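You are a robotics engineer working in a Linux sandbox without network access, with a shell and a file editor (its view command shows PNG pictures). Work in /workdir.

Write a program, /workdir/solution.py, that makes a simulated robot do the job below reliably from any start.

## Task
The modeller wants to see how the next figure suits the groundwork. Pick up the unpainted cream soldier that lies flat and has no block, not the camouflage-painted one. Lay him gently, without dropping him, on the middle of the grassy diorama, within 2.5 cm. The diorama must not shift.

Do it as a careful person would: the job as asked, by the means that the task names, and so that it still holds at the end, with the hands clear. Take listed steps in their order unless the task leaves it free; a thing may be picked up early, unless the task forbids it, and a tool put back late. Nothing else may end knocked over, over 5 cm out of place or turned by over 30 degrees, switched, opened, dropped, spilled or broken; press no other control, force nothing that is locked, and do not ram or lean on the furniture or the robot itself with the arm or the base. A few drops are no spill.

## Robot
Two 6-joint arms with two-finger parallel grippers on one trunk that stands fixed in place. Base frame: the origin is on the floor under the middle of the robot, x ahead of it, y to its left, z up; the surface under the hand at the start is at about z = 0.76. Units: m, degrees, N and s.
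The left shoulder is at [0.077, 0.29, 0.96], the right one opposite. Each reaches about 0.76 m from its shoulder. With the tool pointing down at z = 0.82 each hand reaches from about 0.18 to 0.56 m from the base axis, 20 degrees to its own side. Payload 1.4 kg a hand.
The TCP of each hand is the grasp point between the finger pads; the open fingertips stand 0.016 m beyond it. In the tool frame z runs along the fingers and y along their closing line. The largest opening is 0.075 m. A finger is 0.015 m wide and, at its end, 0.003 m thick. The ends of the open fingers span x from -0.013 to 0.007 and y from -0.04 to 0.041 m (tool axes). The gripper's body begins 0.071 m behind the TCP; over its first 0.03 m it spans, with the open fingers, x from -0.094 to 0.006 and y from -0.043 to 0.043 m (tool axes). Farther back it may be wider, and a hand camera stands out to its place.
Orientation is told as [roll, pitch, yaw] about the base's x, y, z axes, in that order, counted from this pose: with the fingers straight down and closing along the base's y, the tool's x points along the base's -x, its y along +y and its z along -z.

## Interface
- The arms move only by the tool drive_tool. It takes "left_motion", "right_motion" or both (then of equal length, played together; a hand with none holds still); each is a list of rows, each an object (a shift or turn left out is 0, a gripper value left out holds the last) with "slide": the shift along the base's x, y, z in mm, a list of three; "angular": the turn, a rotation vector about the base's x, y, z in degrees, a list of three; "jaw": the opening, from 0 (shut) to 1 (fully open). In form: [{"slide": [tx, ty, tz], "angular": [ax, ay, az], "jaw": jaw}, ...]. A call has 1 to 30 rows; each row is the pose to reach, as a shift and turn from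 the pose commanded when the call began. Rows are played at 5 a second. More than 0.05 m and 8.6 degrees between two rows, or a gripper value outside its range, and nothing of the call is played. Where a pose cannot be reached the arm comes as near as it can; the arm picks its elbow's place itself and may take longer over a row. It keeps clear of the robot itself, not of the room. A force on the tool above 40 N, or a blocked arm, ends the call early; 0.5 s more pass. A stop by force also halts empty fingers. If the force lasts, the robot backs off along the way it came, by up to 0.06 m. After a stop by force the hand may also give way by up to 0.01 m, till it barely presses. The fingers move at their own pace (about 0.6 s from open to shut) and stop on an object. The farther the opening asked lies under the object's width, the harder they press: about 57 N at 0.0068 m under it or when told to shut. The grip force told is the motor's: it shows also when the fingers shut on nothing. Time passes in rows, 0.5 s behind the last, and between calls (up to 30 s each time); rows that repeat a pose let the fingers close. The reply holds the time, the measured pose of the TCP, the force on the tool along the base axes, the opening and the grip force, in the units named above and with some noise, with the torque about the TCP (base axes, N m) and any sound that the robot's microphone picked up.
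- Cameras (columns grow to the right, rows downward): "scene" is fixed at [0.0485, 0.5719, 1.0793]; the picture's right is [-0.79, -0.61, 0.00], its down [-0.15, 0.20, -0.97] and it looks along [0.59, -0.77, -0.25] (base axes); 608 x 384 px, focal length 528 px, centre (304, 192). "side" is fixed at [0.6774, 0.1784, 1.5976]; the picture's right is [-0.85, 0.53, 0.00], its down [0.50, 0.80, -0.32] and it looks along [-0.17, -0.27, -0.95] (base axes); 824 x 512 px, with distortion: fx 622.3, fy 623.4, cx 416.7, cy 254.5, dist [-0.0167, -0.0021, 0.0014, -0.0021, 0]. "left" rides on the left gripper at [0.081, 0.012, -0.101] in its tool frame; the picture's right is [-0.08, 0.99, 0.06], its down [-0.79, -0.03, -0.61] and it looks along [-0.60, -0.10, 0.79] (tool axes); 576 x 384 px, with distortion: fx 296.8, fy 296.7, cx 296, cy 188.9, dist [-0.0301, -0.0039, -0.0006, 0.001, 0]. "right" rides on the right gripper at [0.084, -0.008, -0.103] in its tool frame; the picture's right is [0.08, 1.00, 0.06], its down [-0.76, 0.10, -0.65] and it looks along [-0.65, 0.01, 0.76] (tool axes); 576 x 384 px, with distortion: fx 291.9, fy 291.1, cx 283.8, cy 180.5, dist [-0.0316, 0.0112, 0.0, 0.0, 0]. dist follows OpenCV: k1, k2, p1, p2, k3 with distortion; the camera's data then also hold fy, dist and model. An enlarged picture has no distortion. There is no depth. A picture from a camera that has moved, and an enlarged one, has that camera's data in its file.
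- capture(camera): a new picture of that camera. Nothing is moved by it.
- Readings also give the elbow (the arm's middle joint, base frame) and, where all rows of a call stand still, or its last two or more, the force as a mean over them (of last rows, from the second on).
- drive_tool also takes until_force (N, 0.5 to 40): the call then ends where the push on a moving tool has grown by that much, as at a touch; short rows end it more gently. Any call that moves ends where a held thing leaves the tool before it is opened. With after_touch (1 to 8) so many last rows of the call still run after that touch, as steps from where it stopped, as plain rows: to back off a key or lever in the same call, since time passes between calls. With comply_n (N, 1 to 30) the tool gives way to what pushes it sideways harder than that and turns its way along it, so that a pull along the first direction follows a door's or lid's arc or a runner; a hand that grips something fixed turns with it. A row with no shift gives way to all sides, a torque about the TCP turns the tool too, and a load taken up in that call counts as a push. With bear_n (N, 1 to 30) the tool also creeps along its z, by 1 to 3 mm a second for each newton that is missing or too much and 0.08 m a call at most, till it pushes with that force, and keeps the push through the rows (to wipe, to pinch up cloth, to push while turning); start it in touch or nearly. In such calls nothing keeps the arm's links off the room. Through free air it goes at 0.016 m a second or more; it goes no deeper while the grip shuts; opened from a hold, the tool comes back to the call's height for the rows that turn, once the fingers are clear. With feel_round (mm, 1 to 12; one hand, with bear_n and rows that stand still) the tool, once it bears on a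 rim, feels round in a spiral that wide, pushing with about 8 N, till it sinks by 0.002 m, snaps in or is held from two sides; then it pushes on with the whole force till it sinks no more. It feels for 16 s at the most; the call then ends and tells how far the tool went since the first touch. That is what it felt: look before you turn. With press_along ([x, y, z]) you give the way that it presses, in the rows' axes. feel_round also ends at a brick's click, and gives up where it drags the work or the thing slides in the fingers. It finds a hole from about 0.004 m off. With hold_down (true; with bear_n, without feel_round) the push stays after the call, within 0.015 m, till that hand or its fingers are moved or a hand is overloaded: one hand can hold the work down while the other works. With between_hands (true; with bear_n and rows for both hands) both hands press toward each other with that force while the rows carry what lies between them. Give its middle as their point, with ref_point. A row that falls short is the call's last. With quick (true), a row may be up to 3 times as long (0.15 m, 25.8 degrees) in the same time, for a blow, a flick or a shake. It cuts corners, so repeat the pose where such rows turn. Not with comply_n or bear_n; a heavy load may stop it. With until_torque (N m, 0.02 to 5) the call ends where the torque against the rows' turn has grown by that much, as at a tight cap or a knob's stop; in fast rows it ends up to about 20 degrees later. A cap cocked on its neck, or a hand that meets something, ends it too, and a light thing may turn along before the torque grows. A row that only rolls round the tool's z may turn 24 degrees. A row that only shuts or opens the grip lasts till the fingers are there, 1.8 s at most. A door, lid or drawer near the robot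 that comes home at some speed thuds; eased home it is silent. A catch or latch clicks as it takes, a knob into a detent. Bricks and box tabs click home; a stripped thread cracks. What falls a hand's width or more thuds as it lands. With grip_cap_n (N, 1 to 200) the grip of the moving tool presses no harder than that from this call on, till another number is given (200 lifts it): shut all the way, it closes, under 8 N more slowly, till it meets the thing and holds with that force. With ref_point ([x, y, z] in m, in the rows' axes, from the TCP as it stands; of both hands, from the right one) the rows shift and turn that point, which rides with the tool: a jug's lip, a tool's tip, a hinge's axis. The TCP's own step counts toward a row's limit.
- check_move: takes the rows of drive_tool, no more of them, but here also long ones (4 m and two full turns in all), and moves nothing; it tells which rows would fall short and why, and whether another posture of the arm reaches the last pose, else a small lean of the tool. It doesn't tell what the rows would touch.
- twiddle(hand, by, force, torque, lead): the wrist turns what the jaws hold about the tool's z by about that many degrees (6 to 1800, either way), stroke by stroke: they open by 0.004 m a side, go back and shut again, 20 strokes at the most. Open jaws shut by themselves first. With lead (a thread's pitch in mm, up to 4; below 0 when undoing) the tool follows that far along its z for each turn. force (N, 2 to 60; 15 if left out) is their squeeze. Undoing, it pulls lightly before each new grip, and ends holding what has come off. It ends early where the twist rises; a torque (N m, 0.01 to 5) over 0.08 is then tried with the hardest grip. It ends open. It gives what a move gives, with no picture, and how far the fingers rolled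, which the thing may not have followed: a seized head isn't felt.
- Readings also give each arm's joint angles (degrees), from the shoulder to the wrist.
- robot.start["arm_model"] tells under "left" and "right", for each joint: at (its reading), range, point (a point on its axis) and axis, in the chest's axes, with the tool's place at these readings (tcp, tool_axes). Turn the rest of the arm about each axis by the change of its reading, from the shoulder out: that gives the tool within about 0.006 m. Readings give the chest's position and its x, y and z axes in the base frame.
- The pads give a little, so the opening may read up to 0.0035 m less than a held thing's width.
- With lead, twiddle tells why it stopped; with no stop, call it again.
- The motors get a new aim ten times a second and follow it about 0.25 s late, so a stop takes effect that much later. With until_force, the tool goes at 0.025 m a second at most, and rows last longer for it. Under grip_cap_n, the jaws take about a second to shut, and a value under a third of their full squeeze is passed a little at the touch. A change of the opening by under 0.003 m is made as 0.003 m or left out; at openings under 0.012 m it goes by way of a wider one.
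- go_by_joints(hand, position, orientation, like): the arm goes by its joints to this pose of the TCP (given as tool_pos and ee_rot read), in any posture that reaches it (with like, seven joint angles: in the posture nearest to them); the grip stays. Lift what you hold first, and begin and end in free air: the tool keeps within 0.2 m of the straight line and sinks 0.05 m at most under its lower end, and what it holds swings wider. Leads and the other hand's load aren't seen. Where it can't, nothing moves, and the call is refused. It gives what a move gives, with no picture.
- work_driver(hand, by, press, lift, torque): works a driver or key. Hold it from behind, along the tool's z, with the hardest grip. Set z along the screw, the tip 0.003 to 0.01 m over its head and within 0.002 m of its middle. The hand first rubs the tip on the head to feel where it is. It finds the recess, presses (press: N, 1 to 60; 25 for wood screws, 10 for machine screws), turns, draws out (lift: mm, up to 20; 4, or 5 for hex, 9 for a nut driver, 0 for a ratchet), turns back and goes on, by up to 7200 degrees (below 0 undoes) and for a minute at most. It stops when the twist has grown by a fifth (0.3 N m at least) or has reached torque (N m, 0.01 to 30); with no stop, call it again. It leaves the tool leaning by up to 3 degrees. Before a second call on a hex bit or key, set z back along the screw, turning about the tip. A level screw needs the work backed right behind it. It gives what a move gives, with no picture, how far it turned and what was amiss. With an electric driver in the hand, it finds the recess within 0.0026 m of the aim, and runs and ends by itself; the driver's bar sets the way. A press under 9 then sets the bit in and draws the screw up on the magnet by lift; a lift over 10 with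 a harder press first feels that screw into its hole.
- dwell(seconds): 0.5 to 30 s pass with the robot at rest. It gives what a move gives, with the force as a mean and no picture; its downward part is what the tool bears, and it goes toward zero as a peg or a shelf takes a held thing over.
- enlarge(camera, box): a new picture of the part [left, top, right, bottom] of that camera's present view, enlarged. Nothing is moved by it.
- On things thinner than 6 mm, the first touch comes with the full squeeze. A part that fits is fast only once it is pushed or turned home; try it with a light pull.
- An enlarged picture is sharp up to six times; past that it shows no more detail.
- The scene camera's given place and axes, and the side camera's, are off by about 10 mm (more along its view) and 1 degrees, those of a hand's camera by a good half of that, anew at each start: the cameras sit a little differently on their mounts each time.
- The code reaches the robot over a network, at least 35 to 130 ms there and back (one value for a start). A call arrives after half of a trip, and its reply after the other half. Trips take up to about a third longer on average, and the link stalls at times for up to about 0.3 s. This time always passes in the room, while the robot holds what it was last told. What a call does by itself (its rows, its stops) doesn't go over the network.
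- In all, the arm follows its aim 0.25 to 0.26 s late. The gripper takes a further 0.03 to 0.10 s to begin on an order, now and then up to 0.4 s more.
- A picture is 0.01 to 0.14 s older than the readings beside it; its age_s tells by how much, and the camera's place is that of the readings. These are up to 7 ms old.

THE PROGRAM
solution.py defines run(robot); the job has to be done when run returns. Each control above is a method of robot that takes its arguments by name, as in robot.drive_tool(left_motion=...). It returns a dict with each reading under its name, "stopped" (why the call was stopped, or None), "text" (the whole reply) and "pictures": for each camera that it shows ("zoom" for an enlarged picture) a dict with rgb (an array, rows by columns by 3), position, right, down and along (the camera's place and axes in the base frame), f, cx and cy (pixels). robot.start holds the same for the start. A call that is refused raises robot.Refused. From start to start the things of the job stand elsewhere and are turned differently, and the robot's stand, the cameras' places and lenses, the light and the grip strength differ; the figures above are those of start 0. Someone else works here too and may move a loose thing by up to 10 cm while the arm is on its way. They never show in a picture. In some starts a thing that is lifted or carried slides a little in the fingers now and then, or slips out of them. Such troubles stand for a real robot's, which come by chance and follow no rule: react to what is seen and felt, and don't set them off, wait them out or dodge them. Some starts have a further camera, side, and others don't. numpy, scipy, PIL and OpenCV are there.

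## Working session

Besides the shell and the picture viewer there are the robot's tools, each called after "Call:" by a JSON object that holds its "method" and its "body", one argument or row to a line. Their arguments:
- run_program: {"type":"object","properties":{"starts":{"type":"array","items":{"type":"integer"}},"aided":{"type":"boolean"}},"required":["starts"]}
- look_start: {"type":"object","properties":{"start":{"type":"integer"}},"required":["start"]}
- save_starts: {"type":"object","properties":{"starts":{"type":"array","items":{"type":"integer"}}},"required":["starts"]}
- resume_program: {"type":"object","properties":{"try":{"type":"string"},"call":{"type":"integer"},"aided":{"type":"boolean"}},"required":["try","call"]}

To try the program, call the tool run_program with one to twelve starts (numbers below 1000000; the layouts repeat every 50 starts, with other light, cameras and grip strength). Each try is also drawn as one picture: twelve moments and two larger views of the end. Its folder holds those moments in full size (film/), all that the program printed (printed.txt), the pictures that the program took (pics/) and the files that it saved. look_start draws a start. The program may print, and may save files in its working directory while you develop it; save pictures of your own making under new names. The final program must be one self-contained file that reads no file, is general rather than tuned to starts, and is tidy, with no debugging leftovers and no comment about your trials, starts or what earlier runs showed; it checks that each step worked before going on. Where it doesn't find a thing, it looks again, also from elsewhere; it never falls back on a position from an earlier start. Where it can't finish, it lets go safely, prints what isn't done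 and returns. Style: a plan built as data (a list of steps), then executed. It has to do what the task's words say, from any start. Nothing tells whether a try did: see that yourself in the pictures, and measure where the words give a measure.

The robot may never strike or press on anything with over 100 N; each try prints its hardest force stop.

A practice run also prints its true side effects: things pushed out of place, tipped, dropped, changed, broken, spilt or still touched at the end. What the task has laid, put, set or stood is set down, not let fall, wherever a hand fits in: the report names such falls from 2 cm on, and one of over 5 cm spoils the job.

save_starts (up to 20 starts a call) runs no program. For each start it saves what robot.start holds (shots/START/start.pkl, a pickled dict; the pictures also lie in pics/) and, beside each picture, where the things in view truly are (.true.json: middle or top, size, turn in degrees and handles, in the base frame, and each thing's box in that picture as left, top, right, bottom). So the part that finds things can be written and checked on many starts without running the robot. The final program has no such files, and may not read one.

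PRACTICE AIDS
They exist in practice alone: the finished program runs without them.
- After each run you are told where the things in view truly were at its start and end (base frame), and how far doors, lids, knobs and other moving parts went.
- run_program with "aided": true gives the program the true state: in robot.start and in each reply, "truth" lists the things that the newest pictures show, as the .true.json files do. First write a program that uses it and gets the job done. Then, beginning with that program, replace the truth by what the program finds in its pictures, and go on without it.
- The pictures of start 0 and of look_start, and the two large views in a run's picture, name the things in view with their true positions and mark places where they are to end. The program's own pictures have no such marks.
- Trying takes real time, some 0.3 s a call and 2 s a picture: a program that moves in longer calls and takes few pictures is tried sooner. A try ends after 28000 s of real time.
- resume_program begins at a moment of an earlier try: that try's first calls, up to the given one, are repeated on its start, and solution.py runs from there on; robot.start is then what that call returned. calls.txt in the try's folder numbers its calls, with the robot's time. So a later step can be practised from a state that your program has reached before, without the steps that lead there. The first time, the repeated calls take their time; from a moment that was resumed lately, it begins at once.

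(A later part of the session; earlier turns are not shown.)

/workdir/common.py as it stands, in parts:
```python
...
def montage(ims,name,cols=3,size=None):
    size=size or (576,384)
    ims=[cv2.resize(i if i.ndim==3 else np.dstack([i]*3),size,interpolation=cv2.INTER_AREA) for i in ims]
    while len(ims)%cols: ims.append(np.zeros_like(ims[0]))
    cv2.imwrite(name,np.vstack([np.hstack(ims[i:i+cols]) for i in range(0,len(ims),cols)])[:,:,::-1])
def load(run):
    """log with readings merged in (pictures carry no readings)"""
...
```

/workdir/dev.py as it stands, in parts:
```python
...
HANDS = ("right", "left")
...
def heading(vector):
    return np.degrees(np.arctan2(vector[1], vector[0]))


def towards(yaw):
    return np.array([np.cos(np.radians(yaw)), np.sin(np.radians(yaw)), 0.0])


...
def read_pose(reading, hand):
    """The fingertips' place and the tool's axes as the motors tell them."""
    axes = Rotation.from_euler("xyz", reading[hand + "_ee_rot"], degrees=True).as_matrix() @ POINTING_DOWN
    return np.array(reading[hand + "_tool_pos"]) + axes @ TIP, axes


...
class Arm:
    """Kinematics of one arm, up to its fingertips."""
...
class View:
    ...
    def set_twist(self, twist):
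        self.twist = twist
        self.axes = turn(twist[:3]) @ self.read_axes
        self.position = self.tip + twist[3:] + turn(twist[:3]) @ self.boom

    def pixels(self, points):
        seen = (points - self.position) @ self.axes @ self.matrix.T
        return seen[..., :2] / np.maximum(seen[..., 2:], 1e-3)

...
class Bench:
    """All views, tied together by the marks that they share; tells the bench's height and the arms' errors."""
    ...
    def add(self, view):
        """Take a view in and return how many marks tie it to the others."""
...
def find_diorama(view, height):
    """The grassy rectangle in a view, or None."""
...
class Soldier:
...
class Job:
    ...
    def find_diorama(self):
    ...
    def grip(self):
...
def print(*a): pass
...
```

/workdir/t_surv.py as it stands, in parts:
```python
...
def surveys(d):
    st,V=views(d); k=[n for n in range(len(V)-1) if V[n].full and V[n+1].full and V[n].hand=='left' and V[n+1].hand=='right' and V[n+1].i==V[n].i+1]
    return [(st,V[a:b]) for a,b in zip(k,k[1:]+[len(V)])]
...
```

Call:
{"method": "run_program", "body": {
  "starts": [404,406,408,410,418,422,402,428],
  "aided": true
}}

```text
start 404: the program ran to its end; ended at 186 s after 89 calls; force stops 0; side effects: none; picture: runs/019_start404/film.png
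truly, at the start (base frame, m): unpainted figurine middle [0.57, -0.089, 0.775], turned -83.0 degrees; grassy diorama middle [0.531, 0.082, 0.778], turned 0.0 degrees; decal water dish middle [0.47, -0.407, 0.78], turned -109.0 degrees; water warmer switch middle [0.497, -0.508, 0.789], turned to -7.0 degrees (shut -7.0, open 7.0); water warmer middle [0.547, -0.529, 0.777], turned -86.0 degrees; mixing cup middle [0.589, -0.427, 0.785], turned -100.0 degrees; red round paint brush middle [0.503, 0.3, 0.77], turned 5.0 degrees; blue paper towel middle [0.575, -0.046, 0.77], its own corners [[0.429, 0.22, 0.77], [0.472, -0.33, 0.77], [0.703, -0.313, 0.77], [0.689, 0.24, 0.77]], 100% lying open; blue mop dusting brush middle [0.501, 0.325, 0.771], turned 4.0 degrees; black flat pigment brush middle [0.499, 0.35, 0.77], turned 3.0 degrees; yellow liner brush middle [0.497, 0.375, 0.769], turned 4.0 degrees
truly, at the end (base frame, m): unpainted figurine middle [0.515, -0.011, 0.787], turned -57.0 degrees; grassy diorama middle [0.531, 0.082, 0.778], turned 0.0 degrees; decal water dish middle [0.47, -0.407, 0.78], turned -109.0 degrees; sand decal sheet middle [0.567, -0.184, 0.771], its own corners [[0.496, -0.134, 0.771], [0.505, -0.241, 0.771], [0.641, -0.23, 0.771], [0.634, -0.139, 0.771]], 100% lying open; red round paint brush middle [0.503, 0.3, 0.77], turned 5.0 degrees; green decal sheet middle [0.596, -0.193, 0.771], its own corners [[0.517, -0.136, 0.772], [0.526, -0.261, 0.772], [0.675, -0.249, 0.771], [0.666, -0.124, 0.771]], 100% lying open; blue mop dusting brush middle [0.501, 0.325, 0.771], turned 4.0 degrees; black flat pigment brush middle [0.499, 0.35, 0.77], turned 3.0 degrees; water warmer switch middle [0.497, -0.508, 0.789], turned to -7.0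 degrees (shut -7.0, open 7.0); yellow liner brush middle [0.497, 0.375, 0.769], turned 4.0 degrees; mixing cup middle [0.589, -0.427, 0.785], turned -100.0 degrees; blue paper towel middle [0.575, -0.046, 0.77], its own corners [[0.429, 0.22, 0.77], [0.472, -0.33, 0.77], [0.703, -0.313, 0.77], [0.689, 0.24, 0.77]], 100% lying open; camouflaged figurine middle [0.657, -0.104, 0.802], turned -125.0 degrees; right turret hatch middle [0.49, 0.472, 0.835], turned to -0.0 degrees (shut 0.0, open 110.0)
truly, parts that move: water warmer switch turns from -7 (shut) to 7 (open) degrees: -7 at the start, -7 to -7 on the way, -7 at the end; right turret hatch turns from 0 (shut) to 110 (open) degrees: -0 at the start, -0 to -0 on the way, -0 at the end; tank turret turns from 0 (shut) to 90 (open) degrees: -0 at the start, -0 to -0 on the way, -0 at the end; left turret hatch turns from 0 (shut) to 110 (open) degrees: -0 at the start, -0 to -0 on the way, -0 at the end; tank barrel turns from 0 (shut) to 20 (open) degrees: -0 at the start, -0 to -0 on the way, -0 at the end; tank crew box lid turns from 0 (shut) to 170 (open) degrees: -0 at the start, -0 to -0 on the way, -0 at the end
Could not yet carry him over the diorama: practice slip.
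Could not yet find the soldier again: the cream soldier is not to be seen from here.
Could not yet find the soldier again: the cream soldier is not to be seen from here.
Could not yet find the soldier again: the cream soldier is not to be seen from here.
Could not yet find the soldier again: the cream soldier is not to be seen from here.
Could not yet see him lie on the middle: he is 23.4 cm from the middle and has yet to be laid on it.
Could not yet choose the hand and its way: no hand reaches from the soldier to the diorama.
Not done: survey the bench; find the diorama; find the cream soldier; choose the hand and its way; look at him cpu 78

start 406: the program ran to its end; ended at 188 s after 90 calls; force stops 0; side effects: none; picture: runs/019_start406/film.png
truly, at the start (base frame, m): unpainted figurine middle [0.517, -0.175, 0.764], turned -89.0 degrees; grassy diorama middle [0.515, 0.011, 0.767], turned 0.0 degrees; decal water dish middle [0.353, -0.481, 0.77], turned -74.0 degrees; water warmer switch middle [0.396, -0.583, 0.778], turned to -7.0 degrees (shut -7.0, open 7.0); red round paint brush middle [0.494, 0.219, 0.759], turned -1.0 degrees; blue mop dusting brush middle [0.478, 0.241, 0.761], turned 1.0 degrees; black flat pigment brush middle [0.496, 0.269, 0.76], turned -3.0 degrees; blue paper towel middle [0.526, -0.132, 0.76], its own corners [[0.412, 0.148, 0.76], [0.392, -0.404, 0.76], [0.623, -0.412, 0.76], [0.672, 0.139, 0.76]], 100% lying open; water warmer middle [0.444, -0.61, 0.766], turned -92.0 degrees; yellow liner brush middle [0.478, 0.295, 0.759], turned -3.0 degrees; mixing cup middle [0.505, -0.481, 0.775], turned -132.0 degrees; green craft mat middle [0.605, -0.108, 0.758], turned -92.0 degrees; right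 turret hatch middle [0.549, 0.362, 0.825], turned to -0.0 degrees (shut 0.0, open 110.0); square beech plinth middle [0.45, -0.742, 0.767], turned -59.0 degrees; dark earth jar lid middle [0.683, -0.066, 0.796], turned -85.0 degrees; camouflaged figurine middle [0.602, -0.199, 0.791], turned -131.0 degrees
truly, at the end (base frame, m): unpainted figurine middle [0.498, -0.101, 0.765], turned -65.0 degrees; grassy diorama middle [0.515, 0.011, 0.767], turned 0.0 degrees; blue paper towel middle [0.526, -0.132, 0.76], its own corners [[0.412, 0.148, 0.76], [0.392, -0.404, 0.76], [0.623, -0.412, 0.76], [0.672, 0.139, 0.76]], 100% lying open; sand decal sheet middle [0.503, -0.269, 0.76], its own corners [[0.439, -0.211, 0.76], [0.435, -0.318, 0.76], [0.572, -0.323, 0.76], [0.575, -0.232, 0.76]], 100% lying open; blue mop dusting brush middle [0.478, 0.241, 0.761], turned 1.0 degrees; red round paint brush middle [0.494, 0.219, 0.759], turned -1.0 degrees; yellow liner brush middle [0.478, 0.295, 0.759], turned -3.0 degrees; black flat pigment brush middle [0.496, 0.269, 0.76], turned -3.0 degrees; camouflaged figurine middle [0.602, -0.199, 0.791], turned -131.0 degrees; green decal sheet middle [0.53, -0.281, 0.76], its own corners [[0.458, -0.215, 0.761], [0.454, -0.341, 0.761], [0.603, -0.346, 0.761], [0.608, -0.22, 0.761]], 100% lying open; right turret hatch middle [0.549, 0.362, 0.825], turned to -0.0 degrees (shut 0.0, open 110.0); tank crew box lid middle [0.677, -0.241, 0.872], turned to -0.0 degrees (shut 0.0, open 170.0); green craft mat middle [0.605, -0.108, 0.758], turned -92.0 degrees; left turret hatch middle [0.548, 0.394, 0.825], turned to -0.0 degrees (shut 0.0, open 110.0); tank turret middle [0.553, 0.379, 0.814], turned to -0.0 degrees (shut 0.0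, open 90.0); rust jar lid middle [0.673, -0.152, 0.796], turned -90.0 degrees
truly, parts that move: water warmer switch turns from -7 (shut) to 7 (open) degrees: -7 at the start, -7 to -7 on the way, -7 at the end; right turret hatch turns from 0 (shut) to 110 (open) degrees: -0 at the start, -0 to -0 on the way, -0 at the end; tank turret turns from 0 (shut) to 90 (open) degrees: -0 at the start, -0 to -0 on the way, -0 at the end; left turret hatch turns from 0 (shut) to 110 (open) degrees: -0 at the start, -0 to -0 on the way, -0 at the end; tank crew box lid turns from 0 (shut) to 170 (open) degrees: -0 at the start, -0 to -0 on the way, -0 at the end
Could not yet carry him over the diorama: practice slip.
Could not yet see him lie on the middle: he is 26.7 cm from the middle and has yet to be laid on it.
Could not yet choose the hand and its way: no hand reaches from the soldier to the diorama.
Could not yet find the cream soldier: the cream soldier is not to be seen from here.
Could not yet find the cream soldier: the cream soldier is not to be seen from here.
Could not yet find the cream soldier: the cream soldier is not to be seen from here.
Could not yet find the cream soldier: the cream soldier is not to be seen from here.
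Not done: survey the bench; find the diorama; find the cream soldier; choose the hand and its way; look at him cpu 79

start 408: the program ran to its end; ended at 202 s after 100 calls; force stops 0; side effects: none; picture: runs/019_start408/film.png
truly, at the start (base frame, m): unpainted figurine middle [0.526, -0.189, 0.767], turned -90.0 degrees; grassy diorama middle [0.47, 0.06, 0.769], turned -94.0 degrees; water warmer switch middle [0.399, -0.595, 0.78], turned to -7.0 degrees (shut -7.0, open 7.0); water warmer middle [0.446, -0.622, 0.768], turned -93.0 degrees; decal water dish middle [0.447, -0.489, 0.772], turned -61.0 degrees; mixing cup middle [0.536, -0.533, 0.777], turned -39.0 degrees; red round paint brush middle [0.509, 0.206, 0.761], turned -2.0 degrees; square beech plinth middle [0.4, -0.773, 0.769], turned -38.0 degrees; blue mop dusting brush middle [0.514, 0.249, 0.763], turned -12.0 degrees; wooden stirrer middle [0.58, -0.503, 0.759], turned -77.0 degrees; blue paper towel middle [0.535, -0.146, 0.762], its own corners [[0.425, 0.136, 0.762], [0.397, -0.415, 0.762], [0.628, -0.427, 0.762], [0.685, 0.123, 0.762]], 100% lying open; black flat pigment brush middle [0.538, 0.281, 0.762], turned -10.0 degrees; yellow liner brush middle [0.506, 0.345, 0.761], turned -28.0 degrees; sanding block middle [0.403, -0.875, 0.773], turned -3.0 degrees; sand decal sheet middle [0.51, -0.282, 0.762], its own corners [[0.447, -0.224, 0.762], [0.441, -0.331, 0.762], [0.578, -0.338, 0.762], [0.583, -0.246, 0.762]], 100% lying open; green craft mat middle [0.615, -0.124, 0.76], turned -93.0 degrees
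truly, at the end (base frame, m): unpainted figurine middle [0.469, 0.063, 0.781], turned -51.0 degrees; grassy diorama middle [0.47, 0.06, 0.769], turned -94.0 degrees; blue paper towel middle [0.535, -0.146, 0.762], its own corners [[0.425, 0.136, 0.762], [0.397, -0.415, 0.762], [0.628, -0.427, 0.762], [0.685, 0.123, 0.762]], 100% lying open; sand decal sheet middle [0.51, -0.282, 0.762], its own corners [[0.447, -0.224, 0.762], [0.441, -0.331, 0.762], [0.578, -0.338, 0.762], [0.583, -0.246, 0.762]], 100% lying open; camouflaged figurine middle [0.61, -0.214, 0.793], turned -132.0 degrees; red round paint brush middle [0.509, 0.206, 0.761], turned -2.0 degrees; green decal sheet middle [0.537, -0.295, 0.762], its own corners [[0.466, -0.228, 0.763], [0.46, -0.354, 0.763], [0.609, -0.361, 0.763], [0.616, -0.236, 0.763]], 100% lying open; blue mop dusting brush middle [0.514, 0.249, 0.763], turned -12.0 degrees; green craft mat middle [0.615, -0.124, 0.76], turned -93.0 degrees; tank crew box lid middle [0.685, -0.257, 0.873], turned to -0.0 degrees (shut 0.0, open 170.0); black flat pigment brush middle [0.538, 0.281, 0.762], turned -10.0 degrees; yellow liner brush middle [0.506, 0.345, 0.761], turned -28.0 degrees; rust jar lid middle [0.682, -0.168, 0.798], turned -91.0 degrees; dry mud jar lid middle [0.689, -0.129, 0.798], turned -96.0 degrees; dark earth jar lid middle [0.693, -0.082, 0.798], turned -86.0 degrees; tank crew box middle [0.686, -0.257, 0.817], turned -108.0 degrees
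truly, parts that move: water warmer switch turns from -7 (shut) to 7 (open) degrees: -7 at the start, -7 to -7 on the way, -7 at the end; right turret hatch turns from 0 (shut) to 110 (open) degrees: -0 at the start, -0 to -0 on the way, -0 at the end; tank turret turns from 0 (shut) to 90 (open) degrees: -0 at the start, -0 to -0 on the way, -0 at the end; tank crew box lid turns from 0 (shut) to 170 (open) degrees: -0 at the start, -0 to -0 on the way, -0 at the end; turntable switch turns from -7 (shut) to 7 (open) degrees: -7 at the start, -7 to -7 on the way, -7 at the end
Could not yet carry him over the diorama: practice slip.
Could not yet see him lie on the middle: he is 17.3 cm from the middle and has yet to be laid on it.
The soldier lies 0.2 cm from the middle of the diorama. cpu 43

start 410: the program ran to its end; ended at 449 s after 191 calls; force stops 0; side effects: none; picture: runs/019_start410/film.png
truly, at the start (base frame, m): unpainted figurine middle [0.516, -0.128, 0.765], turned -91.0 degrees; grassy diorama middle [0.526, 0.057, 0.768], turned 88.0 degrees; sand decal sheet middle [0.499, -0.222, 0.761], its own corners [[0.436, -0.162, 0.761], [0.429, -0.269, 0.761], [0.566, -0.278, 0.761], [0.572, -0.187, 0.761]], 100% lying open; green decal sheet middle [0.526, -0.235, 0.761], its own corners [[0.456, -0.167, 0.762], [0.447, -0.292, 0.762], [0.596, -0.302, 0.761], [0.605, -0.177, 0.761]], 100% lying open; blue paper towel middle [0.526, -0.086, 0.76], its own corners [[0.42, 0.198, 0.76], [0.384, -0.353, 0.76], [0.615, -0.368, 0.76], [0.68, 0.18, 0.76]], 100% lying open; camouflaged figurine middle [0.6, -0.155, 0.792], turned -133.0 degrees; decal water dish middle [0.422, -0.442, 0.77], turned -133.0 degrees; red round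 paint brush middle [0.504, 0.266, 0.76], turned -3.0 degrees; tank crew box lid middle [0.674, -0.199, 0.869], turned to -0.0 degrees (shut 0.0, open 170.0); green craft mat middle [0.606, -0.065, 0.758], turned -94.0 degrees; mixing cup middle [0.532, -0.42, 0.775], turned -74.0 degrees; blue mop dusting brush middle [0.525, 0.289, 0.761], turned -2.0 degrees; tank crew box middle [0.675, -0.2, 0.814], turned -108.0 degrees; rust jar lid middle [0.672, -0.11, 0.797], turned -92.0 degrees; yellow liner brush middle [0.461, 0.371, 0.759], turned 0.0 degrees; rust pigment jar middle [0.674, -0.111, 0.776], turned -92.0 degrees
truly, at the end (base frame, m): unpainted figurine middle [0.516, -0.105, 0.774], turned -83.0 degrees; grassy diorama middle [0.526, 0.057, 0.768], turned 88.0 degrees; sand decal sheet middle [0.499, -0.222, 0.761], its own corners [[0.436, -0.162, 0.761], [0.429, -0.269, 0.761], [0.566, -0.278, 0.761], [0.572, -0.187, 0.761]], 100% lying open; blue paper towel middle [0.526, -0.086, 0.76], its own corners [[0.42, 0.198, 0.76], [0.384, -0.353, 0.76], [0.615, -0.368, 0.76], [0.68, 0.18, 0.76]], 100% lying open; green decal sheet middle [0.526, -0.235, 0.761], its own corners [[0.456, -0.167, 0.762], [0.447, -0.292, 0.762], [0.596, -0.302, 0.761], [0.605, -0.177, 0.761]], 100% lying open; camouflaged figurine middle [0.6, -0.155, 0.792], turned -133.0 degrees; tank crew box lid middle [0.674, -0.199, 0.869], turned to -0.0 degrees (shut 0.0, open 170.0); yellow liner brush middle [0.461, 0.371, 0.759], turned 0.0 degrees; green craft mat middle [0.606, -0.065, 0.758], turned -94.0 degrees; red round paint brush middle [0.504, 0.266, 0.76], turned -3.0 degrees; black flat pigment brush middle [0.527, 0.334, 0.76], turned -5.0 degrees; blue mop dusting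 brush middle [0.525, 0.289, 0.761], turned -2.0 degrees; rust jar lid middle [0.672, -0.11, 0.797], turned -92.0 degrees; tank crew box middle [0.675, -0.2, 0.814], turned -108.0 degrees; dry mud jar lid middle [0.679, -0.071, 0.797], turned -97.0 degrees; tank turret middle [0.579, 0.448, 0.814], turned to -0.0 degrees (shut 0.0, open 90.0)
truly, parts that move: tank crew box lid turns from 0 (shut) to 170 (open) degrees: -0 at the start, -0 to -0 on the way, -0 at the end; water warmer switch turns from -7 (shut) to 7 (open) degrees: -7 at the start, -7 to -7 on the way, -7 at the end; tank turret turns from 0 (shut) to 90 (open) degrees: -0 at the start, -0 to -0 on the way, -0 at the end
Could not yet grip him at the hips: the fingers do not hold him by his sides.
Could not yet grip him at the hips: the fingers do not hold him by his sides.
Could not yet grip him at the hips: the fingers do not hold him by his sides.
Could not yet grip him at the hips: the fingers do not hold him by his sides.
Could not yet bring the fingers over him: the soldier is no longer where he was.
Could not yet bring the fingers over him: the soldier is no longer where he was.
Could not yet bring the fingers over him: the soldier is no longer where he was.
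Not done: survey the bench; find the diorama; find the cream soldier; choose the hand and its way; look at him cpu 123

start 418: the program ran to its end; ended at 197 s after 98 calls; force stops 0; side effects: none; picture: runs/019_start418/film.png
truly, at the start (base frame, m): unpainted figurine middle [0.555, -0.155, 0.774], turned -92.0 degrees; grassy diorama middle [0.55, 0.028, 0.777], turned 100.0 degrees; sand decal sheet middle [0.538, -0.248, 0.77], its own corners [[0.475, -0.189, 0.77], [0.467, -0.295, 0.77], [0.604, -0.305, 0.77], [0.611, -0.214, 0.77]], 100% lying open; green decal sheet middle [0.564, -0.262, 0.77], its own corners [[0.495, -0.193, 0.772], [0.486, -0.319, 0.771], [0.635, -0.33, 0.771], [0.644, -0.204, 0.771]], 100% lying open; decal water dish middle [0.44, -0.469, 0.78], turned -80.0 degrees; blue paper towel middle [0.566, -0.113, 0.77], its own corners [[0.463, 0.171, 0.77], [0.421, -0.379, 0.77], [0.652, -0.396, 0.77], [0.722, 0.152, 0.77]], 100% lying open; mixing cup middle [0.533, -0.458, 0.785], turned -68.0 degrees; camouflaged figurine middle [0.639, -0.183, 0.801], turned -134.0 degrees; red round paint brush middle [0.548, 0.239, 0.769], turned -4.0 degrees; blue mop dusting brush middle [0.55, 0.264, 0.771], turned -4.0 degrees; tank crew box lid middle [0.713, -0.228, 0.871], turned to -0.0 degrees (shut 0.0, open 170.0); green craft mat middle [0.646, -0.092, 0.768], turned -94.0 degrees; yellow liner brush middle [0.51, 0.345, 0.769], turned -4.0 degrees; black flat pigment brush middle [0.569, 0.294, 0.77], turned -4.0 degrees; tank crew box middle [0.714, -0.228, 0.82], turned -109.0 degrees; wooden stirrer middle [0.619, -0.473, 0.767], turned -82.0 degrees
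truly, at the end (base frame, m): unpainted figurine middle [0.547, 0.021, 0.789], turned -63.0 degrees; grassy diorama middle [0.55, 0.028, 0.777], turned 100.0 degrees; blue paper towel middle [0.566, -0.113, 0.77], its own corners [[0.463, 0.172, 0.77], [0.421, -0.379, 0.77], [0.652, -0.396, 0.77], [0.723, 0.152, 0.77]], 100% lying open; sand decal sheet middle [0.538, -0.248, 0.77], its own corners [[0.475, -0.189, 0.77], [0.467, -0.295, 0.77], [0.604, -0.305, 0.77], [0.611, -0.214, 0.77]], 100% lying open; green decal sheet middle [0.564, -0.262, 0.77], its own corners [[0.495, -0.193, 0.772], [0.486, -0.319, 0.771], [0.635, -0.33, 0.771], [0.644, -0.204, 0.771]], 100% lying open; camouflaged figurine middle [0.639, -0.183, 0.801], turned -134.0 degrees; yellow liner brush middle [0.51, 0.345, 0.769], turned -4.0 degrees; red round paint brush middle [0.548, 0.239, 0.769], turned -4.0 degrees; blue mop dusting brush middle [0.55, 0.264, 0.771], turned -4.0 degrees; green craft mat middle [0.646, -0.092, 0.768], turned -94.0 degrees; black flat pigment brush middle [0.569, 0.294, 0.77], turned -4.0 degrees; tank crew box lid middle [0.713, -0.228, 0.871], turned to -0.0 degrees (shut 0.0, open 170.0); rust jar lid middle [0.712, -0.139, 0.806], turned -92.0 degrees; right turret hatch middle [0.599, 0.443, 0.835], turned to -0.0 degrees (shut 0.0, open 110.0); dry mud jar lid middle [0.72, -0.1, 0.806], turned -97.0 degrees
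truly, parts that move: tank crew box lid turns from 0 (shut) to 170 (open) degrees: -0 at the start, -0 to -0 on the way, -0 at the end; right turret hatch turns from 0 (shut) to 110 (open) degrees: -0 at the start, -0 to -0 on the way, -0 at the end; left turret hatch turns from 0 (shut) to 110 (open) degrees: -0 at the start, -0 to -0 on the way, -0 at the end; tank turret turns from 0 (shut) to 90 (open) degrees: -0 at the start, -0 to -0 on the way, -0 at the end
Could not yet carry him over the diorama: practice slip.
Could not yet see him lie on the middle: he is 10.8 cm from the middle and has yet to be laid on it.
The soldier lies 0.6 cm from the middle of the diorama. cpu 46

start 422: the program ran to its end; ended at 207 s after 104 calls; force stops 0; side effects: none; picture: runs/019_start422/film.png
truly, at the start (base frame, m): unpainted figurine middle [0.52, -0.165, 0.774], turned -89.0 degrees; grassy diorama middle [0.508, 0.034, 0.777], turned -115.0 degrees; sand decal sheet middle [0.506, -0.258, 0.769], its own corners [[0.441, -0.201, 0.769], [0.437, -0.308, 0.769], [0.574, -0.313, 0.769], [0.578, -0.222, 0.769]], 100% lying open; green decal sheet middle [0.533, -0.271, 0.77], its own corners [[0.461, -0.205, 0.771], [0.456, -0.331, 0.77], [0.606, -0.336, 0.77], [0.61, -0.211, 0.77]], 100% lying open; blue paper towel middle [0.529, -0.122, 0.769], its own corners [[0.415, 0.158, 0.769], [0.394, -0.393, 0.769], [0.626, -0.402, 0.769], [0.675, 0.149, 0.769]], 100% lying open; camouflaged figurine middle [0.604, -0.189, 0.8], turned -132.0 degrees; decal water dish middle [0.368, -0.48, 0.779], turned -134.0 degrees; red round paint brush middle [0.497, 0.229, 0.768], turned -2.0 degrees; tank crew box lid middle [0.68, -0.231, 0.87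], turned to -0.0 degrees (shut 0.0, open 170.0); mixing cup middle [0.552, -0.449, 0.784], turned -61.0 degrees; blue mop dusting brush middle [0.498, 0.254, 0.77], turned -2.0 degrees; green craft mat middle [0.608, -0.098, 0.767], turned -92.0 degrees; black flat pigment brush middle [0.495, 0.289, 0.769], turned -5.0 degrees; tank crew box middle [0.682, -0.231, 0.819], turned -107.0 degrees; rust jar lid middle [0.676, -0.142, 0.805], turned -90.0 degrees; yellow liner brush middle [0.451, 0.342, 0.768], turned -17.0 degrees
truly, at the end (base frame, m): unpainted figurine middle [0.498, -0.125, 0.774], turned -108.0 degrees; grassy diorama middle [0.508, 0.034, 0.777], turned -115.0 degrees; yellow liner brush middle [0.451, 0.342, 0.768], turned -17.0 degrees; blue paper towel middle [0.529, -0.122, 0.769], its own corners [[0.415, 0.158, 0.769], [0.394, -0.393, 0.769], [0.626, -0.402, 0.769], [0.675, 0.149, 0.769]], 100% lying open; sand decal sheet middle [0.506, -0.258, 0.769], its own corners [[0.441, -0.201, 0.769], [0.437, -0.308, 0.769], [0.574, -0.313, 0.769], [0.578, -0.222, 0.769]], 100% lying open; black flat pigment brush middle [0.495, 0.289, 0.769], turned -5.0 degrees; red round paint brush middle [0.497, 0.229, 0.768], turned -2.0 degrees; blue mop dusting brush middle [0.498, 0.254, 0.77], turned -2.0 degrees; green decal sheet middle [0.533, -0.271, 0.77], its own corners [[0.461, -0.205, 0.771], [0.456, -0.331, 0.77], [0.606, -0.336, 0.77], [0.61, -0.211, 0.77]], 100% lying open; right turret hatch middle [0.56, 0.402, 0.834], turned to -0.0 degrees (shut 0.0, open 110.0); camouflaged figurine middle [0.604, -0.189, 0.8], turned -132.0 degrees; green craft mat middle [0.608, -0.098, 0.767], turned -92.0 degrees; tank turret middle [0.569, 0.416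, 0.823], turned to -0.0 degrees (shut 0.0, open 90.0); left turret hatch middle [0.571, 0.432, 0.834], turned to -0.0 degrees (shut 0.0, open 110.0); decal water dish middle [0.368, -0.48, 0.779], turned -134.0 degrees; model tank middle [0.569, 0.416, 0.787], turned -19.0 degrees
truly, parts that move: tank crew box lid turns from 0 (shut) to 170 (open) degrees: -0 at the start, -0 to -0 on the way, -0 at the end; right turret hatch turns from 0 (shut) to 110 (open) degrees: -0 at the start, -0 to -0 on the way, -0 at the end; tank turret turns from 0 (shut) to 90 (open) degrees: -0 at the start, -0 to -0 on the way, -0 at the end; left turret hatch turns from 0 (shut) to 110 (open) degrees: -0 at the start, -0 to -0 on the way, -0 at the end; water warmer switch turns from -7 (shut) to 7 (open) degrees: -7 at the start, -7 to -7 on the way, -7 at the end
Could not yet carry him over the diorama: practice slip.
Could not yet find the soldier again: the cream soldier is not to be seen from here.
Could not yet find the soldier again: the cream soldier is not to be seen from here.
Could not yet find the soldier again: the cream soldier is not to be seen from here.
Could not yet find the soldier again: the cream soldier is not to be seen from here.
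Could not yet find the soldier again: the cream soldier is not to be seen from here.
Could not yet find the soldier again: the cream soldier is not to be seen from here.
Not done: survey the result; find the diorama again; find the soldier again; see him lie on the middle. cpu 94

start 402: the program ran to its end; ended at 212 s after 106 calls; force stops 0; side effects: none; picture: runs/019_start402/film.png
truly, at the start (base frame, m): unpainted figurine middle [0.553, -0.01, 0.763], turned -81.0 degrees; grassy diorama middle [0.494, 0.21, 0.766], turned 137.0 degrees; red round paint brush middle [0.449, 0.374, 0.758], turned 7.0 degrees; blue mop dusting brush middle [0.469, 0.401, 0.759], turned 6.0 degrees; black flat pigment brush middle [0.466, 0.426, 0.758], turned 5.0 degrees; yellow liner brush middle [0.405, 0.468, 0.757], turned -8.0 degrees; sand decal sheet middle [0.553, -0.105, 0.759], its own corners [[0.481, -0.058, 0.759], [0.493, -0.164, 0.759], [0.629, -0.149, 0.759], [0.619, -0.058, 0.759]], 100% lying open; blue paper towel middle [0.556, 0.033, 0.758], its own corners [[0.401, 0.293, 0.758], [0.463, -0.255, 0.758], [0.693, -0.229, 0.758], [0.66, 0.323, 0.758]], 100% lying open; green decal sheet middle [0.582, -0.113, 0.759], its own corners [[0.501, -0.059, 0.76], [0.515, -0.184, 0.76], [0.664, -0.167, 0.76], [0.649, -0.042, 0.76]], 100% lying open; decal water dish middle [0.47, -0.33, 0.768], turned -57.0 degrees; camouflaged figurine middle [0.64, -0.022, 0.79], turned -123.0 degrees; green craft mat middle [0.63, 0.069, 0.756], turned -84.0 degrees; tank crew box lid middle [0.721, -0.051, 0.865], turned to -0.0 degrees (shut 0.0, open 170.0); mixing cup middle [0.603, -0.329, 0.773], turned -124.0 degrees; tank crew box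 middle [0.723, -0.052, 0.812], turned -98.0 degrees; rust jar lid middle [0.704, 0.035, 0.795], turned -82.0 degrees
truly, at the end (base frame, m): unpainted figurine middle [0.493, 0.209, 0.776], turned -104.0 degrees; grassy diorama middle [0.494, 0.211, 0.766], turned 138.0 degrees; sand decal sheet middle [0.553, -0.105, 0.759], its own corners [[0.481, -0.058, 0.759], [0.493, -0.164, 0.759], [0.629, -0.148, 0.759], [0.619, -0.058, 0.759]], 100% lying open; decal water dish middle [0.47, -0.33, 0.768], turned -57.0 degrees; green decal sheet middle [0.582, -0.113, 0.759], its own corners [[0.501, -0.058, 0.76], [0.515, -0.183, 0.76], [0.664, -0.167, 0.76], [0.65, -0.042, 0.76]], 100% lying open; red round paint brush middle [0.449, 0.374, 0.758], turned 7.0 degrees; blue paper towel middle [0.556, 0.033, 0.758], its own corners [[0.401, 0.294, 0.758], [0.463, -0.255, 0.758], [0.693, -0.229, 0.758], [0.66, 0.323, 0.758]], 100% lying open; camouflaged figurine middle [0.641, -0.021, 0.79], turned -123.0 degrees; blue mop dusting brush middle [0.469, 0.401, 0.759], turned 6.0 degrees; black flat pigment brush middle [0.466, 0.426, 0.758], turned 5.0 degrees; yellow liner brush middle [0.405, 0.468, 0.757], turned -8.0 degrees; tank crew box lid middle [0.721, -0.051, 0.865], turned to -0.0 degrees (shut 0.0, open 170.0); mixing cup middle [0.603, -0.329, 0.773], turned -124.0 degrees; water warmer switch middle [0.494, -0.432, 0.777], turned to -7.0 degrees (shut -7.0, open 7.0)
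truly, parts that move: tank crew box lid turns from 0 (shut) to 170 (open) degrees: -0 at the start, -0 to -0 on the way, -0 at the end; tank turret turns from 0 (shut) to 90 (open) degrees: -0 at the start, -0 to -0 on the way, -0 at the end; water warmer switch turns from -7 (shut) to 7 (open) degrees: -7 at the start, -7 to -7 on the way, -7 at the end
Could not yet carry him over the diorama: practice slip.
Could not yet see him lie on the middle: he is 6.3 cm from the middle and has yet to be laid on it.
The soldier lies 0.1 cm from the middle of the diorama. cpu 44

start 428: the program ran to its end; ended at 268 s after 131 calls; force stops 0; side effects: none; picture: runs/019_start428/film.png
truly, at the start (base frame, m): unpainted figurine middle [0.548, -0.137, 0.764], turned -85.0 degrees; grassy diorama middle [0.509, 0.049, 0.767], turned 149.0 degrees; decal water dish middle [0.429, -0.459, 0.769], turned -37.0 degrees; water warmer switch middle [0.461, -0.553, 0.778], turned to -7.0 degrees (shut -7.0, open 7.0); water warmer middle [0.511, -0.576, 0.766], turned -87.0 degrees; square beech plinth middle [0.488, -0.721, 0.767], turned -76.0 degrees; mixing cup middle [0.604, -0.429, 0.774], turned -136.0 degrees; blue mop dusting brush middle [0.492, 0.279, 0.76], turned 3.0 degrees; red round paint brush middle [0.516, 0.257, 0.759], turned 2.0 degrees; black flat pigment brush middle [0.49, 0.304, 0.759], turned 2.0 degrees; yellow liner brush middle [0.465, 0.357, 0.758], turned -10.0 degrees; sand decal sheet middle [0.542, -0.231, 0.76], its own corners [[0.473, -0.18, 0.76], [0.478, -0.286, 0.76], [0.614, -0.28, 0.76], [0.61, -0.189, 0.76]], 100% lying open; blue paper towel middle [0.554, -0.094, 0.759], its own corners [[0.417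, 0.176, 0.759], [0.442, -0.375, 0.759], [0.673, -0.365, 0.759], [0.677, 0.188, 0.759]], 100% lying open; green decal sheet middle [0.57, -0.242, 0.76], its own corners [[0.493, -0.182, 0.761], [0.499, -0.307, 0.761], [0.648, -0.301, 0.761], [0.642, -0.175, 0.761]], 100% lying open
truly, at the end (base frame, m): unpainted figurine middle [0.548, -0.123, 0.773], turned -95.0 degrees; grassy diorama middle [0.509, 0.049, 0.767], turned 149.0 degrees; sand decal sheet middle [0.542, -0.231, 0.76], its own corners [[0.473, -0.18, 0.76], [0.478, -0.286, 0.76], [0.614, -0.28, 0.76], [0.61, -0.189, 0.76]], 100% lying open; decal water dish middle [0.429, -0.459, 0.769], turned -37.0 degrees; green decal sheet middle [0.57, -0.242, 0.76], its own corners [[0.493, -0.182, 0.761], [0.499, -0.308, 0.761], [0.648, -0.301, 0.761], [0.642, -0.175, 0.761]], 100% lying open; blue mop dusting brush middle [0.492, 0.279, 0.76], turned 3.0 degrees; red round paint brush middle [0.516, 0.257, 0.759], turned 2.0 degrees; black flat pigment brush middle [0.49, 0.304, 0.759], turned 2.0 degrees; blue paper towel middle [0.554, -0.094, 0.759], its own corners [[0.417, 0.176, 0.759], [0.442, -0.375, 0.759], [0.673, -0.365, 0.759], [0.677, 0.188, 0.759]], 100% lying open; yellow liner brush middle [0.465, 0.357, 0.758], turned -10.0 degrees; camouflaged figurine middle [0.634, -0.154, 0.791], turned -127.0 degrees; tank crew box lid middle [0.713, -0.19, 0.869], turned to -0.0 degrees (shut 0.0, open 170.0); mixing cup middle [0.604, -0.429, 0.774], turned -136.0 degrees; water warmer switch middle [0.461, -0.553, 0.778], turned to -7.0 degrees (shut -7.0, open 7.0); right turret hatch middle [0.518, 0.461, 0.825], turned to -0.0 degrees (shut 0.0, open 110.0)
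truly, parts that move: water warmer switch turns from -7 (shut) to 7 (open) degrees: -7 at the start, -7 to -7 on the way, -7 at the end; right turret hatch turns from 0 (shut) to 110 (open) degrees: -0 at the start, -0 to -0 on the way, -0 at the end; tank turret turns from 0 (shut) to 90 (open) degrees: -0 at the start, -0 to -0 on the way, -0 at the end; left turret hatch turns from 0 (shut) to 110 (open) degrees: -0 at the start, -0 to -0 on the way, -0 at the end; tank crew box lid turns from 0 (shut) to 170 (open) degrees: -0 at the start, -0 to -0 on the way, -0 at the end
Could not yet grip him at the hips: the fingers do not hold him by his sides.
Could not yet grip him at the hips: the fingers do not hold him by his sides.
Could not yet find the cream soldier: the cream soldier is not to be seen from here.
Could not yet find the cream soldier: the cream soldier is not to be seen from here.
Could not yet find the cream soldier: the cream soldier is not to be seen from here.
Could not yet find the cream soldier: the cream soldier is not to be seen from here.
Could not yet find the cream soldier: the cream soldier is not to be seen from here.
Not done: survey the bench; find the diorama; find the cream soldier; choose the hand and its way; look at him cpu 102
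```

```bash
cd /workdir && python rep.py 019 | cut -c1-600
```

```text
019_start402 ['l36/0', 'l36/-2', 'l28/-10', 'l28/-9'] like ['0.80', '0.83', '0.82', '0.87', '0.87'] grip [('0.0149', '[-0.  -0.3  2.7]'), ('0.0118', '[-1.3  0.2  5.3]')] overs 1 s(n17 min-1.7 end-1.3 e59) s(n16 min-0.0 end-0.0 e105) s(n16 min-0.3 end-0.3 e105) release [ -1.   4. -24.] release [-1. -1. -2.] off [-1. -2.] moved {'grassy diorama': [0.0, 1.0, 0.0]}
019_start404 ['r39/8', 'r36/8'] like ['0.84', '0.84'] grip [('0.0125', '[ 2.6 -1.2  5. ]')] overs 0 s(n14 min-0.1 end-0.1 e80) release [ -2.  -3. -23.] off [-16. -93.] moved {}
019_start406 ['r28/0', 'r28/1'] like ['0.86', '0.85'] grip [('0.0119', '[ 0.5 -1.2  3.8]')] overs 0 s(n15 min-0.4 end-0.4 e98) release [  8. -11. -34.] off [ -17. -112.] moved {}
019_start408 ['r28/-0', 'r28/0', 'r28/17', 'r28/12'] like ['0.85', '0.84', '0.84', '0.83'] grip [('0.0137', '[-0.1  0.2  2.3]'), ('0.0137', '[ 1.9 -0.1  3.2]')] overs 1 s(n15 min-1.1 end-1.1 e94) s(n17 min-0.8 end-0.8 e99) s(n13 min-0.4 end-0.4 e69) release [ -1.   2. -34.] release [0. 0. 0.] off [-1.  3.] moved {}
019_start410 ['r32/-1', 'r32/-0', 'r32/1', 'r32/-3', 'r32/0', 'r32/-5', 'r32/-1', 'r32/-6', 'r32/-2', 'r32/-10', 'r32/-1', 'r32/-10', 'r32/-1', 'r32/-10'] like ['0.85', '0.86', '0.86', '0.69', '0.66', '0.69', '0.65', '0.70', '0.65', '0.65', '0.67', '0.63', '0.67', '0.63', '0.67', '0.63'] grip [('0.0059', '[ 1.  -1.6  4.7]'), ('0.0059', '[ 3.7 -0.5  4.8]'), ('0.0059', '[ 3.6 -0.9  3.8]'), ('0.0059', '[-0.6  0.7  4.9]')] overs 0 s(n17 min-0.3 end-0.3 e98) s(n1 min-1.0 end-1.0 e98) s(n16 min-0.2 end-0.2 e95) s(n1 min-1.0 end-1.0 e95) s(n17 min-0.2 end-0.2 e94) s(n1 min-1.0 end-1.0 e94) s(n17 min-
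019_start418 ['r32/-1', 'r36/-0', 'r32/10', 'r32/10'] like ['0.87', '0.86', '0.86', '0.80', '0.81'] grip [('0.0123', '[ 2.8 -0.6  3.4]'), ('0.0125', '[ 1.1 -1.   4.2]')] overs 1 s(n15 min-0.5 end-0.5 e93) s(n16 min-0.1 end-0.1 e88) s(n10 min-1.1 end-1.1 e59) release [ -2.  -2. -20.] release [1. 1. 0.] off [-3. -7.] moved {}
019_start422 ['r28/-1', 'r28/-0'] like ['0.84', '0.84'] grip [('0.0136', '[ 0.2 -1.7  3.9]')] overs 0 s(n15 min-0.1 end-0.1 e96) release [ -3. -15. -34.] off [ -10. -159.] moved {}
019_start428 ['r28/4', 'r32/4', 'r32/9', 'r32/1'] like ['0.86', '0.85', '0.85', '0.66', '0.65', '0.65'] grip [('0.0065', '[-3.3 -1.6  2.5]'), ('0.0061', '[0.  0.7 2.8]')] overs 0 s(n17 min-0.2 end-0.2 e91) s(n1 min-1.0 end-1.0 e92) s(n17 min-0.2 end-0.2 e89) s(n1 min-1.0 end-1.0 e90) release [1. 0. 0.] release [0. 0. 0.] off [  39. -172.] moved {}
```

```bash
cd /workdir && cat > t_grips.py <<'E'
import sys,glob,re
from common import *; from dev import *
R=[]
for d in sorted(sum([glob.glob(f'runs/{a}_*') for a in sys.argv[1:]],[])):
    L=open(d+'/out.txt').read(); st,C=pickle.load(open(d+'/calls.pkl','rb')); prev=None; G=[]
    for n,kw,r in C:
        if n!='drive_tool': continue
        h='left' if 'left_motion' in kw else 'right'; rows=kw[h+'_motion']
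        if rows[0].get('jaw')==0 and r[h+'_tool_pos'][2]<.87 and len(pr)==1: G.append((h,prev,r))
        prev=r; pr=rows
    M=re.findall(r'sight Soldier.*yaw=(\S+), face=(\S+), size=(\S+), likeness=(\S+)\).*\n-- grip(?:.*\n)+?grip (\S+) (\S+) \[(.*)\]',L)
    for (h,a,b),m in zip(G,M):
        if float(m[3])<.75: continue
        yaw=float(m[0]); off=np.array(m[6].split(),float); mv=1000*(read_pose(b,h)[0]-read_pose(a,h)[0]); off0=off-mv; ax=read_pose(a,h)[1]
        R.append((float(m[4])*1000,d[5:8]+'_'+d[14:],h[0],np.degrees(np.arccos(-ax[2,2])),heading(ax[:,1])-90-yaw,off0@towards(yaw),off0@towards(yaw+90),off0[2],off[2],float(m[5])))
for k,r in enumerate(sorted(R)): print('%4.1f %-8s %s ln%2.0f sk%3.0f al%5.1f ac%5.1f z%4.1f>%3.1f F%2.0f'%r,end=' | ' if k%2==0 else '\n')
E
python t_grips.py 011 012 013 018 019
cat > /tmp/v.py <<'E'
import sys; sys.path.insert(0,'/workdir')
from t_surv import *
ims=[]
for s,n,ks in ((410,0,[-1,3]),(410,1,[-1,3]),(406,1,[1]),(422,1,[1]),(404,1,[1]),(408,1,[3])):
    st,V=surveys(f'runs/019_start{s}')[n]
    B=Bench({h:Arm(st,h) for h in HANDS}); B.add(V[0]); B.add(V[1]); D=find_diorama(V[0],B.height); T=V[1].truth
    c=np.array(T['unpainted figurine']['centre'])+(D.middle-T['grassy diorama']['centre'])*[1,1,0]; c[2]=B.height+.005
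    for k in ks:
        v=V[k]
        if k==1:
            for w in V[2:]:
                w.set_twist(V[w.hand=='right'].twist); p=w.pixels(c)
                if 60<p[0]<516 and 60<p[1]<324 and w.matrix[0,0]>v.matrix[0,0]: v=w
        else: B.add(v)
        r=int(.09*v.matrix[0,0]/np.linalg.norm(c-v.position))
        im=cv2.resize(cv2.getRectSubPix(v.rgb,(r,r),tuple(map(float,v.pixels(c)))),(330,330),interpolation=cv2.INTER_CUBIC)[::-1,::-1].copy(); cv2.putText(im,f'{s} {n}',(4,16),0,.55,(255,0,0),2); ims.append(im)
montage(ims,'v/a.png',4,(330,330))
E
python /tmp/v.py
```

```text
 5.8 013_6030 l ln33 sk-17 al -5.9 ac  3.0 z 3.6>4.0 F17 |  5.9 019_410  r ln34 sk -0 al  1.4 ac -2.3 z 4.7>4.7 F18
 6.5 019_428  r ln34 sk  1 al -2.7 ac -1.3 z 4.9>2.5 F30 |  9.6 018_434  r ln45 sk  0 al -1.2 ac -0.2 z 3.6>3.8 F14
 9.7 013_7037 l ln37 sk  1 al  5.8 ac -4.6 z 3.2>4.4 F27 | 10.1 018_414  r ln38 sk  1 al  0.4 ac -0.7 z 4.9>3.0 F10
10.1 018_416  r ln45 sk  3 al -1.2 ac -1.1 z 4.9>4.9 F12 | 10.6 011_323  r ln41 sk -1 al -1.3 ac  1.3 z 3.5>5.4 F13
10.9 011_250  r ln45 sk  3 al -2.2 ac -0.4 z 3.6>3.4 F20 | 10.9 011_317  r ln44 sk  1 al -2.5 ac -0.9 z 3.8>3.5 F16
11.0 013_3042 r ln41 sk -1 al -1.9 ac -1.5 z 3.8>3.7 F15 | 11.2 018_420  r ln31 sk  2 al  0.5 ac  0.2 z 4.6>4.3 F17
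11.5 018_432  l ln42 sk-11 al -3.6 ac  0.3 z 4.6>3.5 F15 | 11.8 019_402  l ln26 sk  2 al -0.8 ac  0.1 z 6.5>5.3 F14
11.9 019_406  r ln29 sk -1 al  1.3 ac -1.9 z 4.6>3.8 F15 | 12.2 013_2033 r ln43 sk -1 al -2.8 ac -2.3 z 3.8>2.5 F12
12.2 013_4025 l ln39 sk-11 al -2.1 ac -0.8 z 3.0>2.9 F14 | 12.3 019_418  r ln37 sk -1 al  2.8 ac -0.7 z 4.6>3.4 F15
12.5 011_263  l ln46 sk-29 al -2.6 ac -0.1 z 3.5>1.6 F10 | 12.5 019_404  r ln37 sk  3 al  1.3 ac -1.6 z 4.9>5.0 F15
12.5 019_418  r ln34 sk -1 al  1.0 ac -1.3 z 6.4>4.2 F16 | 12.6 011_321  r ln38 sk  2 al  3.5 ac  0.7 z 3.9>4.0 F13
12.7 011_311  r ln40 sk  1 al -2.4 ac -1.7 z 3.6>3.1 F15 | 12.9 018_1000 r ln43 sk 12 al -4.2 ac -0.3 z 5.0>3.5 F16
13.0 011_250  l ln33 sk  0 al  1.0 ac  1.2 z 4.2>2.4 F15 | 13.0 013_6030 l ln39 sk -7 al  0.5 ac -0.3 z 3.4>3.2 F13
13.0 018_6030 l ln41 sk -7 al  1.5 ac -1.4 z 3.7>1.9 F15 | 13.2 018_7037 l ln38 sk -9 al  0.4 ac  0.4 z 4.3>1.8 F13
13.3 011_307  r ln42 sk  0 al -0.4 ac -0.1 z 3.6>3.3 F14 | 13.3 012_327  r ln30 sk -2 al  0.6 ac -1.6 z 3.8>3.2 F13
13.3 018_405  r ln44 sk  1 al  1.4 ac  0.2 z 3.5>2.9 F14 | 13.4 013_5026 l ln36 sk -7 al -1.9 ac -1.1 z 3.2>2.2 F13
13.6 019_422  r ln30 sk -1 al  0.8 ac -1.4 z 4.9>3.9 F12 | 13.7 019_408  r ln28 sk  3 al -0.2 ac  0.5 z 3.9>2.3 F16
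13.7 019_408  r ln29 sk  3 al  1.6 ac -1.2 z 4.2>3.2 F10 | 13.9 012_329  r ln38 sk  2 al  4.9 ac  0.9 z 3.4>3.4 F11
14.0 013_1000 r ln44 sk  3 al -1.9 ac  0.1 z 3.2>2.1 F 9 | 14.1 011_309  r ln40 sk -2 al -1.4 ac -1.5 z 3.9>3.1 F13
14.2 013_1013 l ln46 sk-27 al  0.5 ac  1.4 z 3.2>2.6 F 9 | 14.3 011_315  r ln45 sk -2 al -1.9 ac -0.6 z 3.5>2.6 F14
14.3 012_334  l ln41 sk -8 al -2.5 ac  0.8 z 3.4>1.5 F15 | 14.3 018_439  r ln28 sk  4 al -0.7 ac  0.6 z 4.9>2.8 F12
14.5 011_305  r ln43 sk  1 al -2.5 ac -1.1 z 4.2>3.2 F12 | 14.9 019_402  l ln35 sk -8 al -0.2 ac -0.1 z 3.8>2.7 F12
15.0 012_324  r ln37 sk  2 al -2.5 ac -1.0 z 3.6>3.1 F13 | 15.4 011_301  l ln43 sk -8 al -3.2 ac -0.2 z 3.5>1.9 F13
15.4 011_303  l ln32 sk -1 al -2.4 ac  0.8 z 3.0>3.0 F14 | 
```

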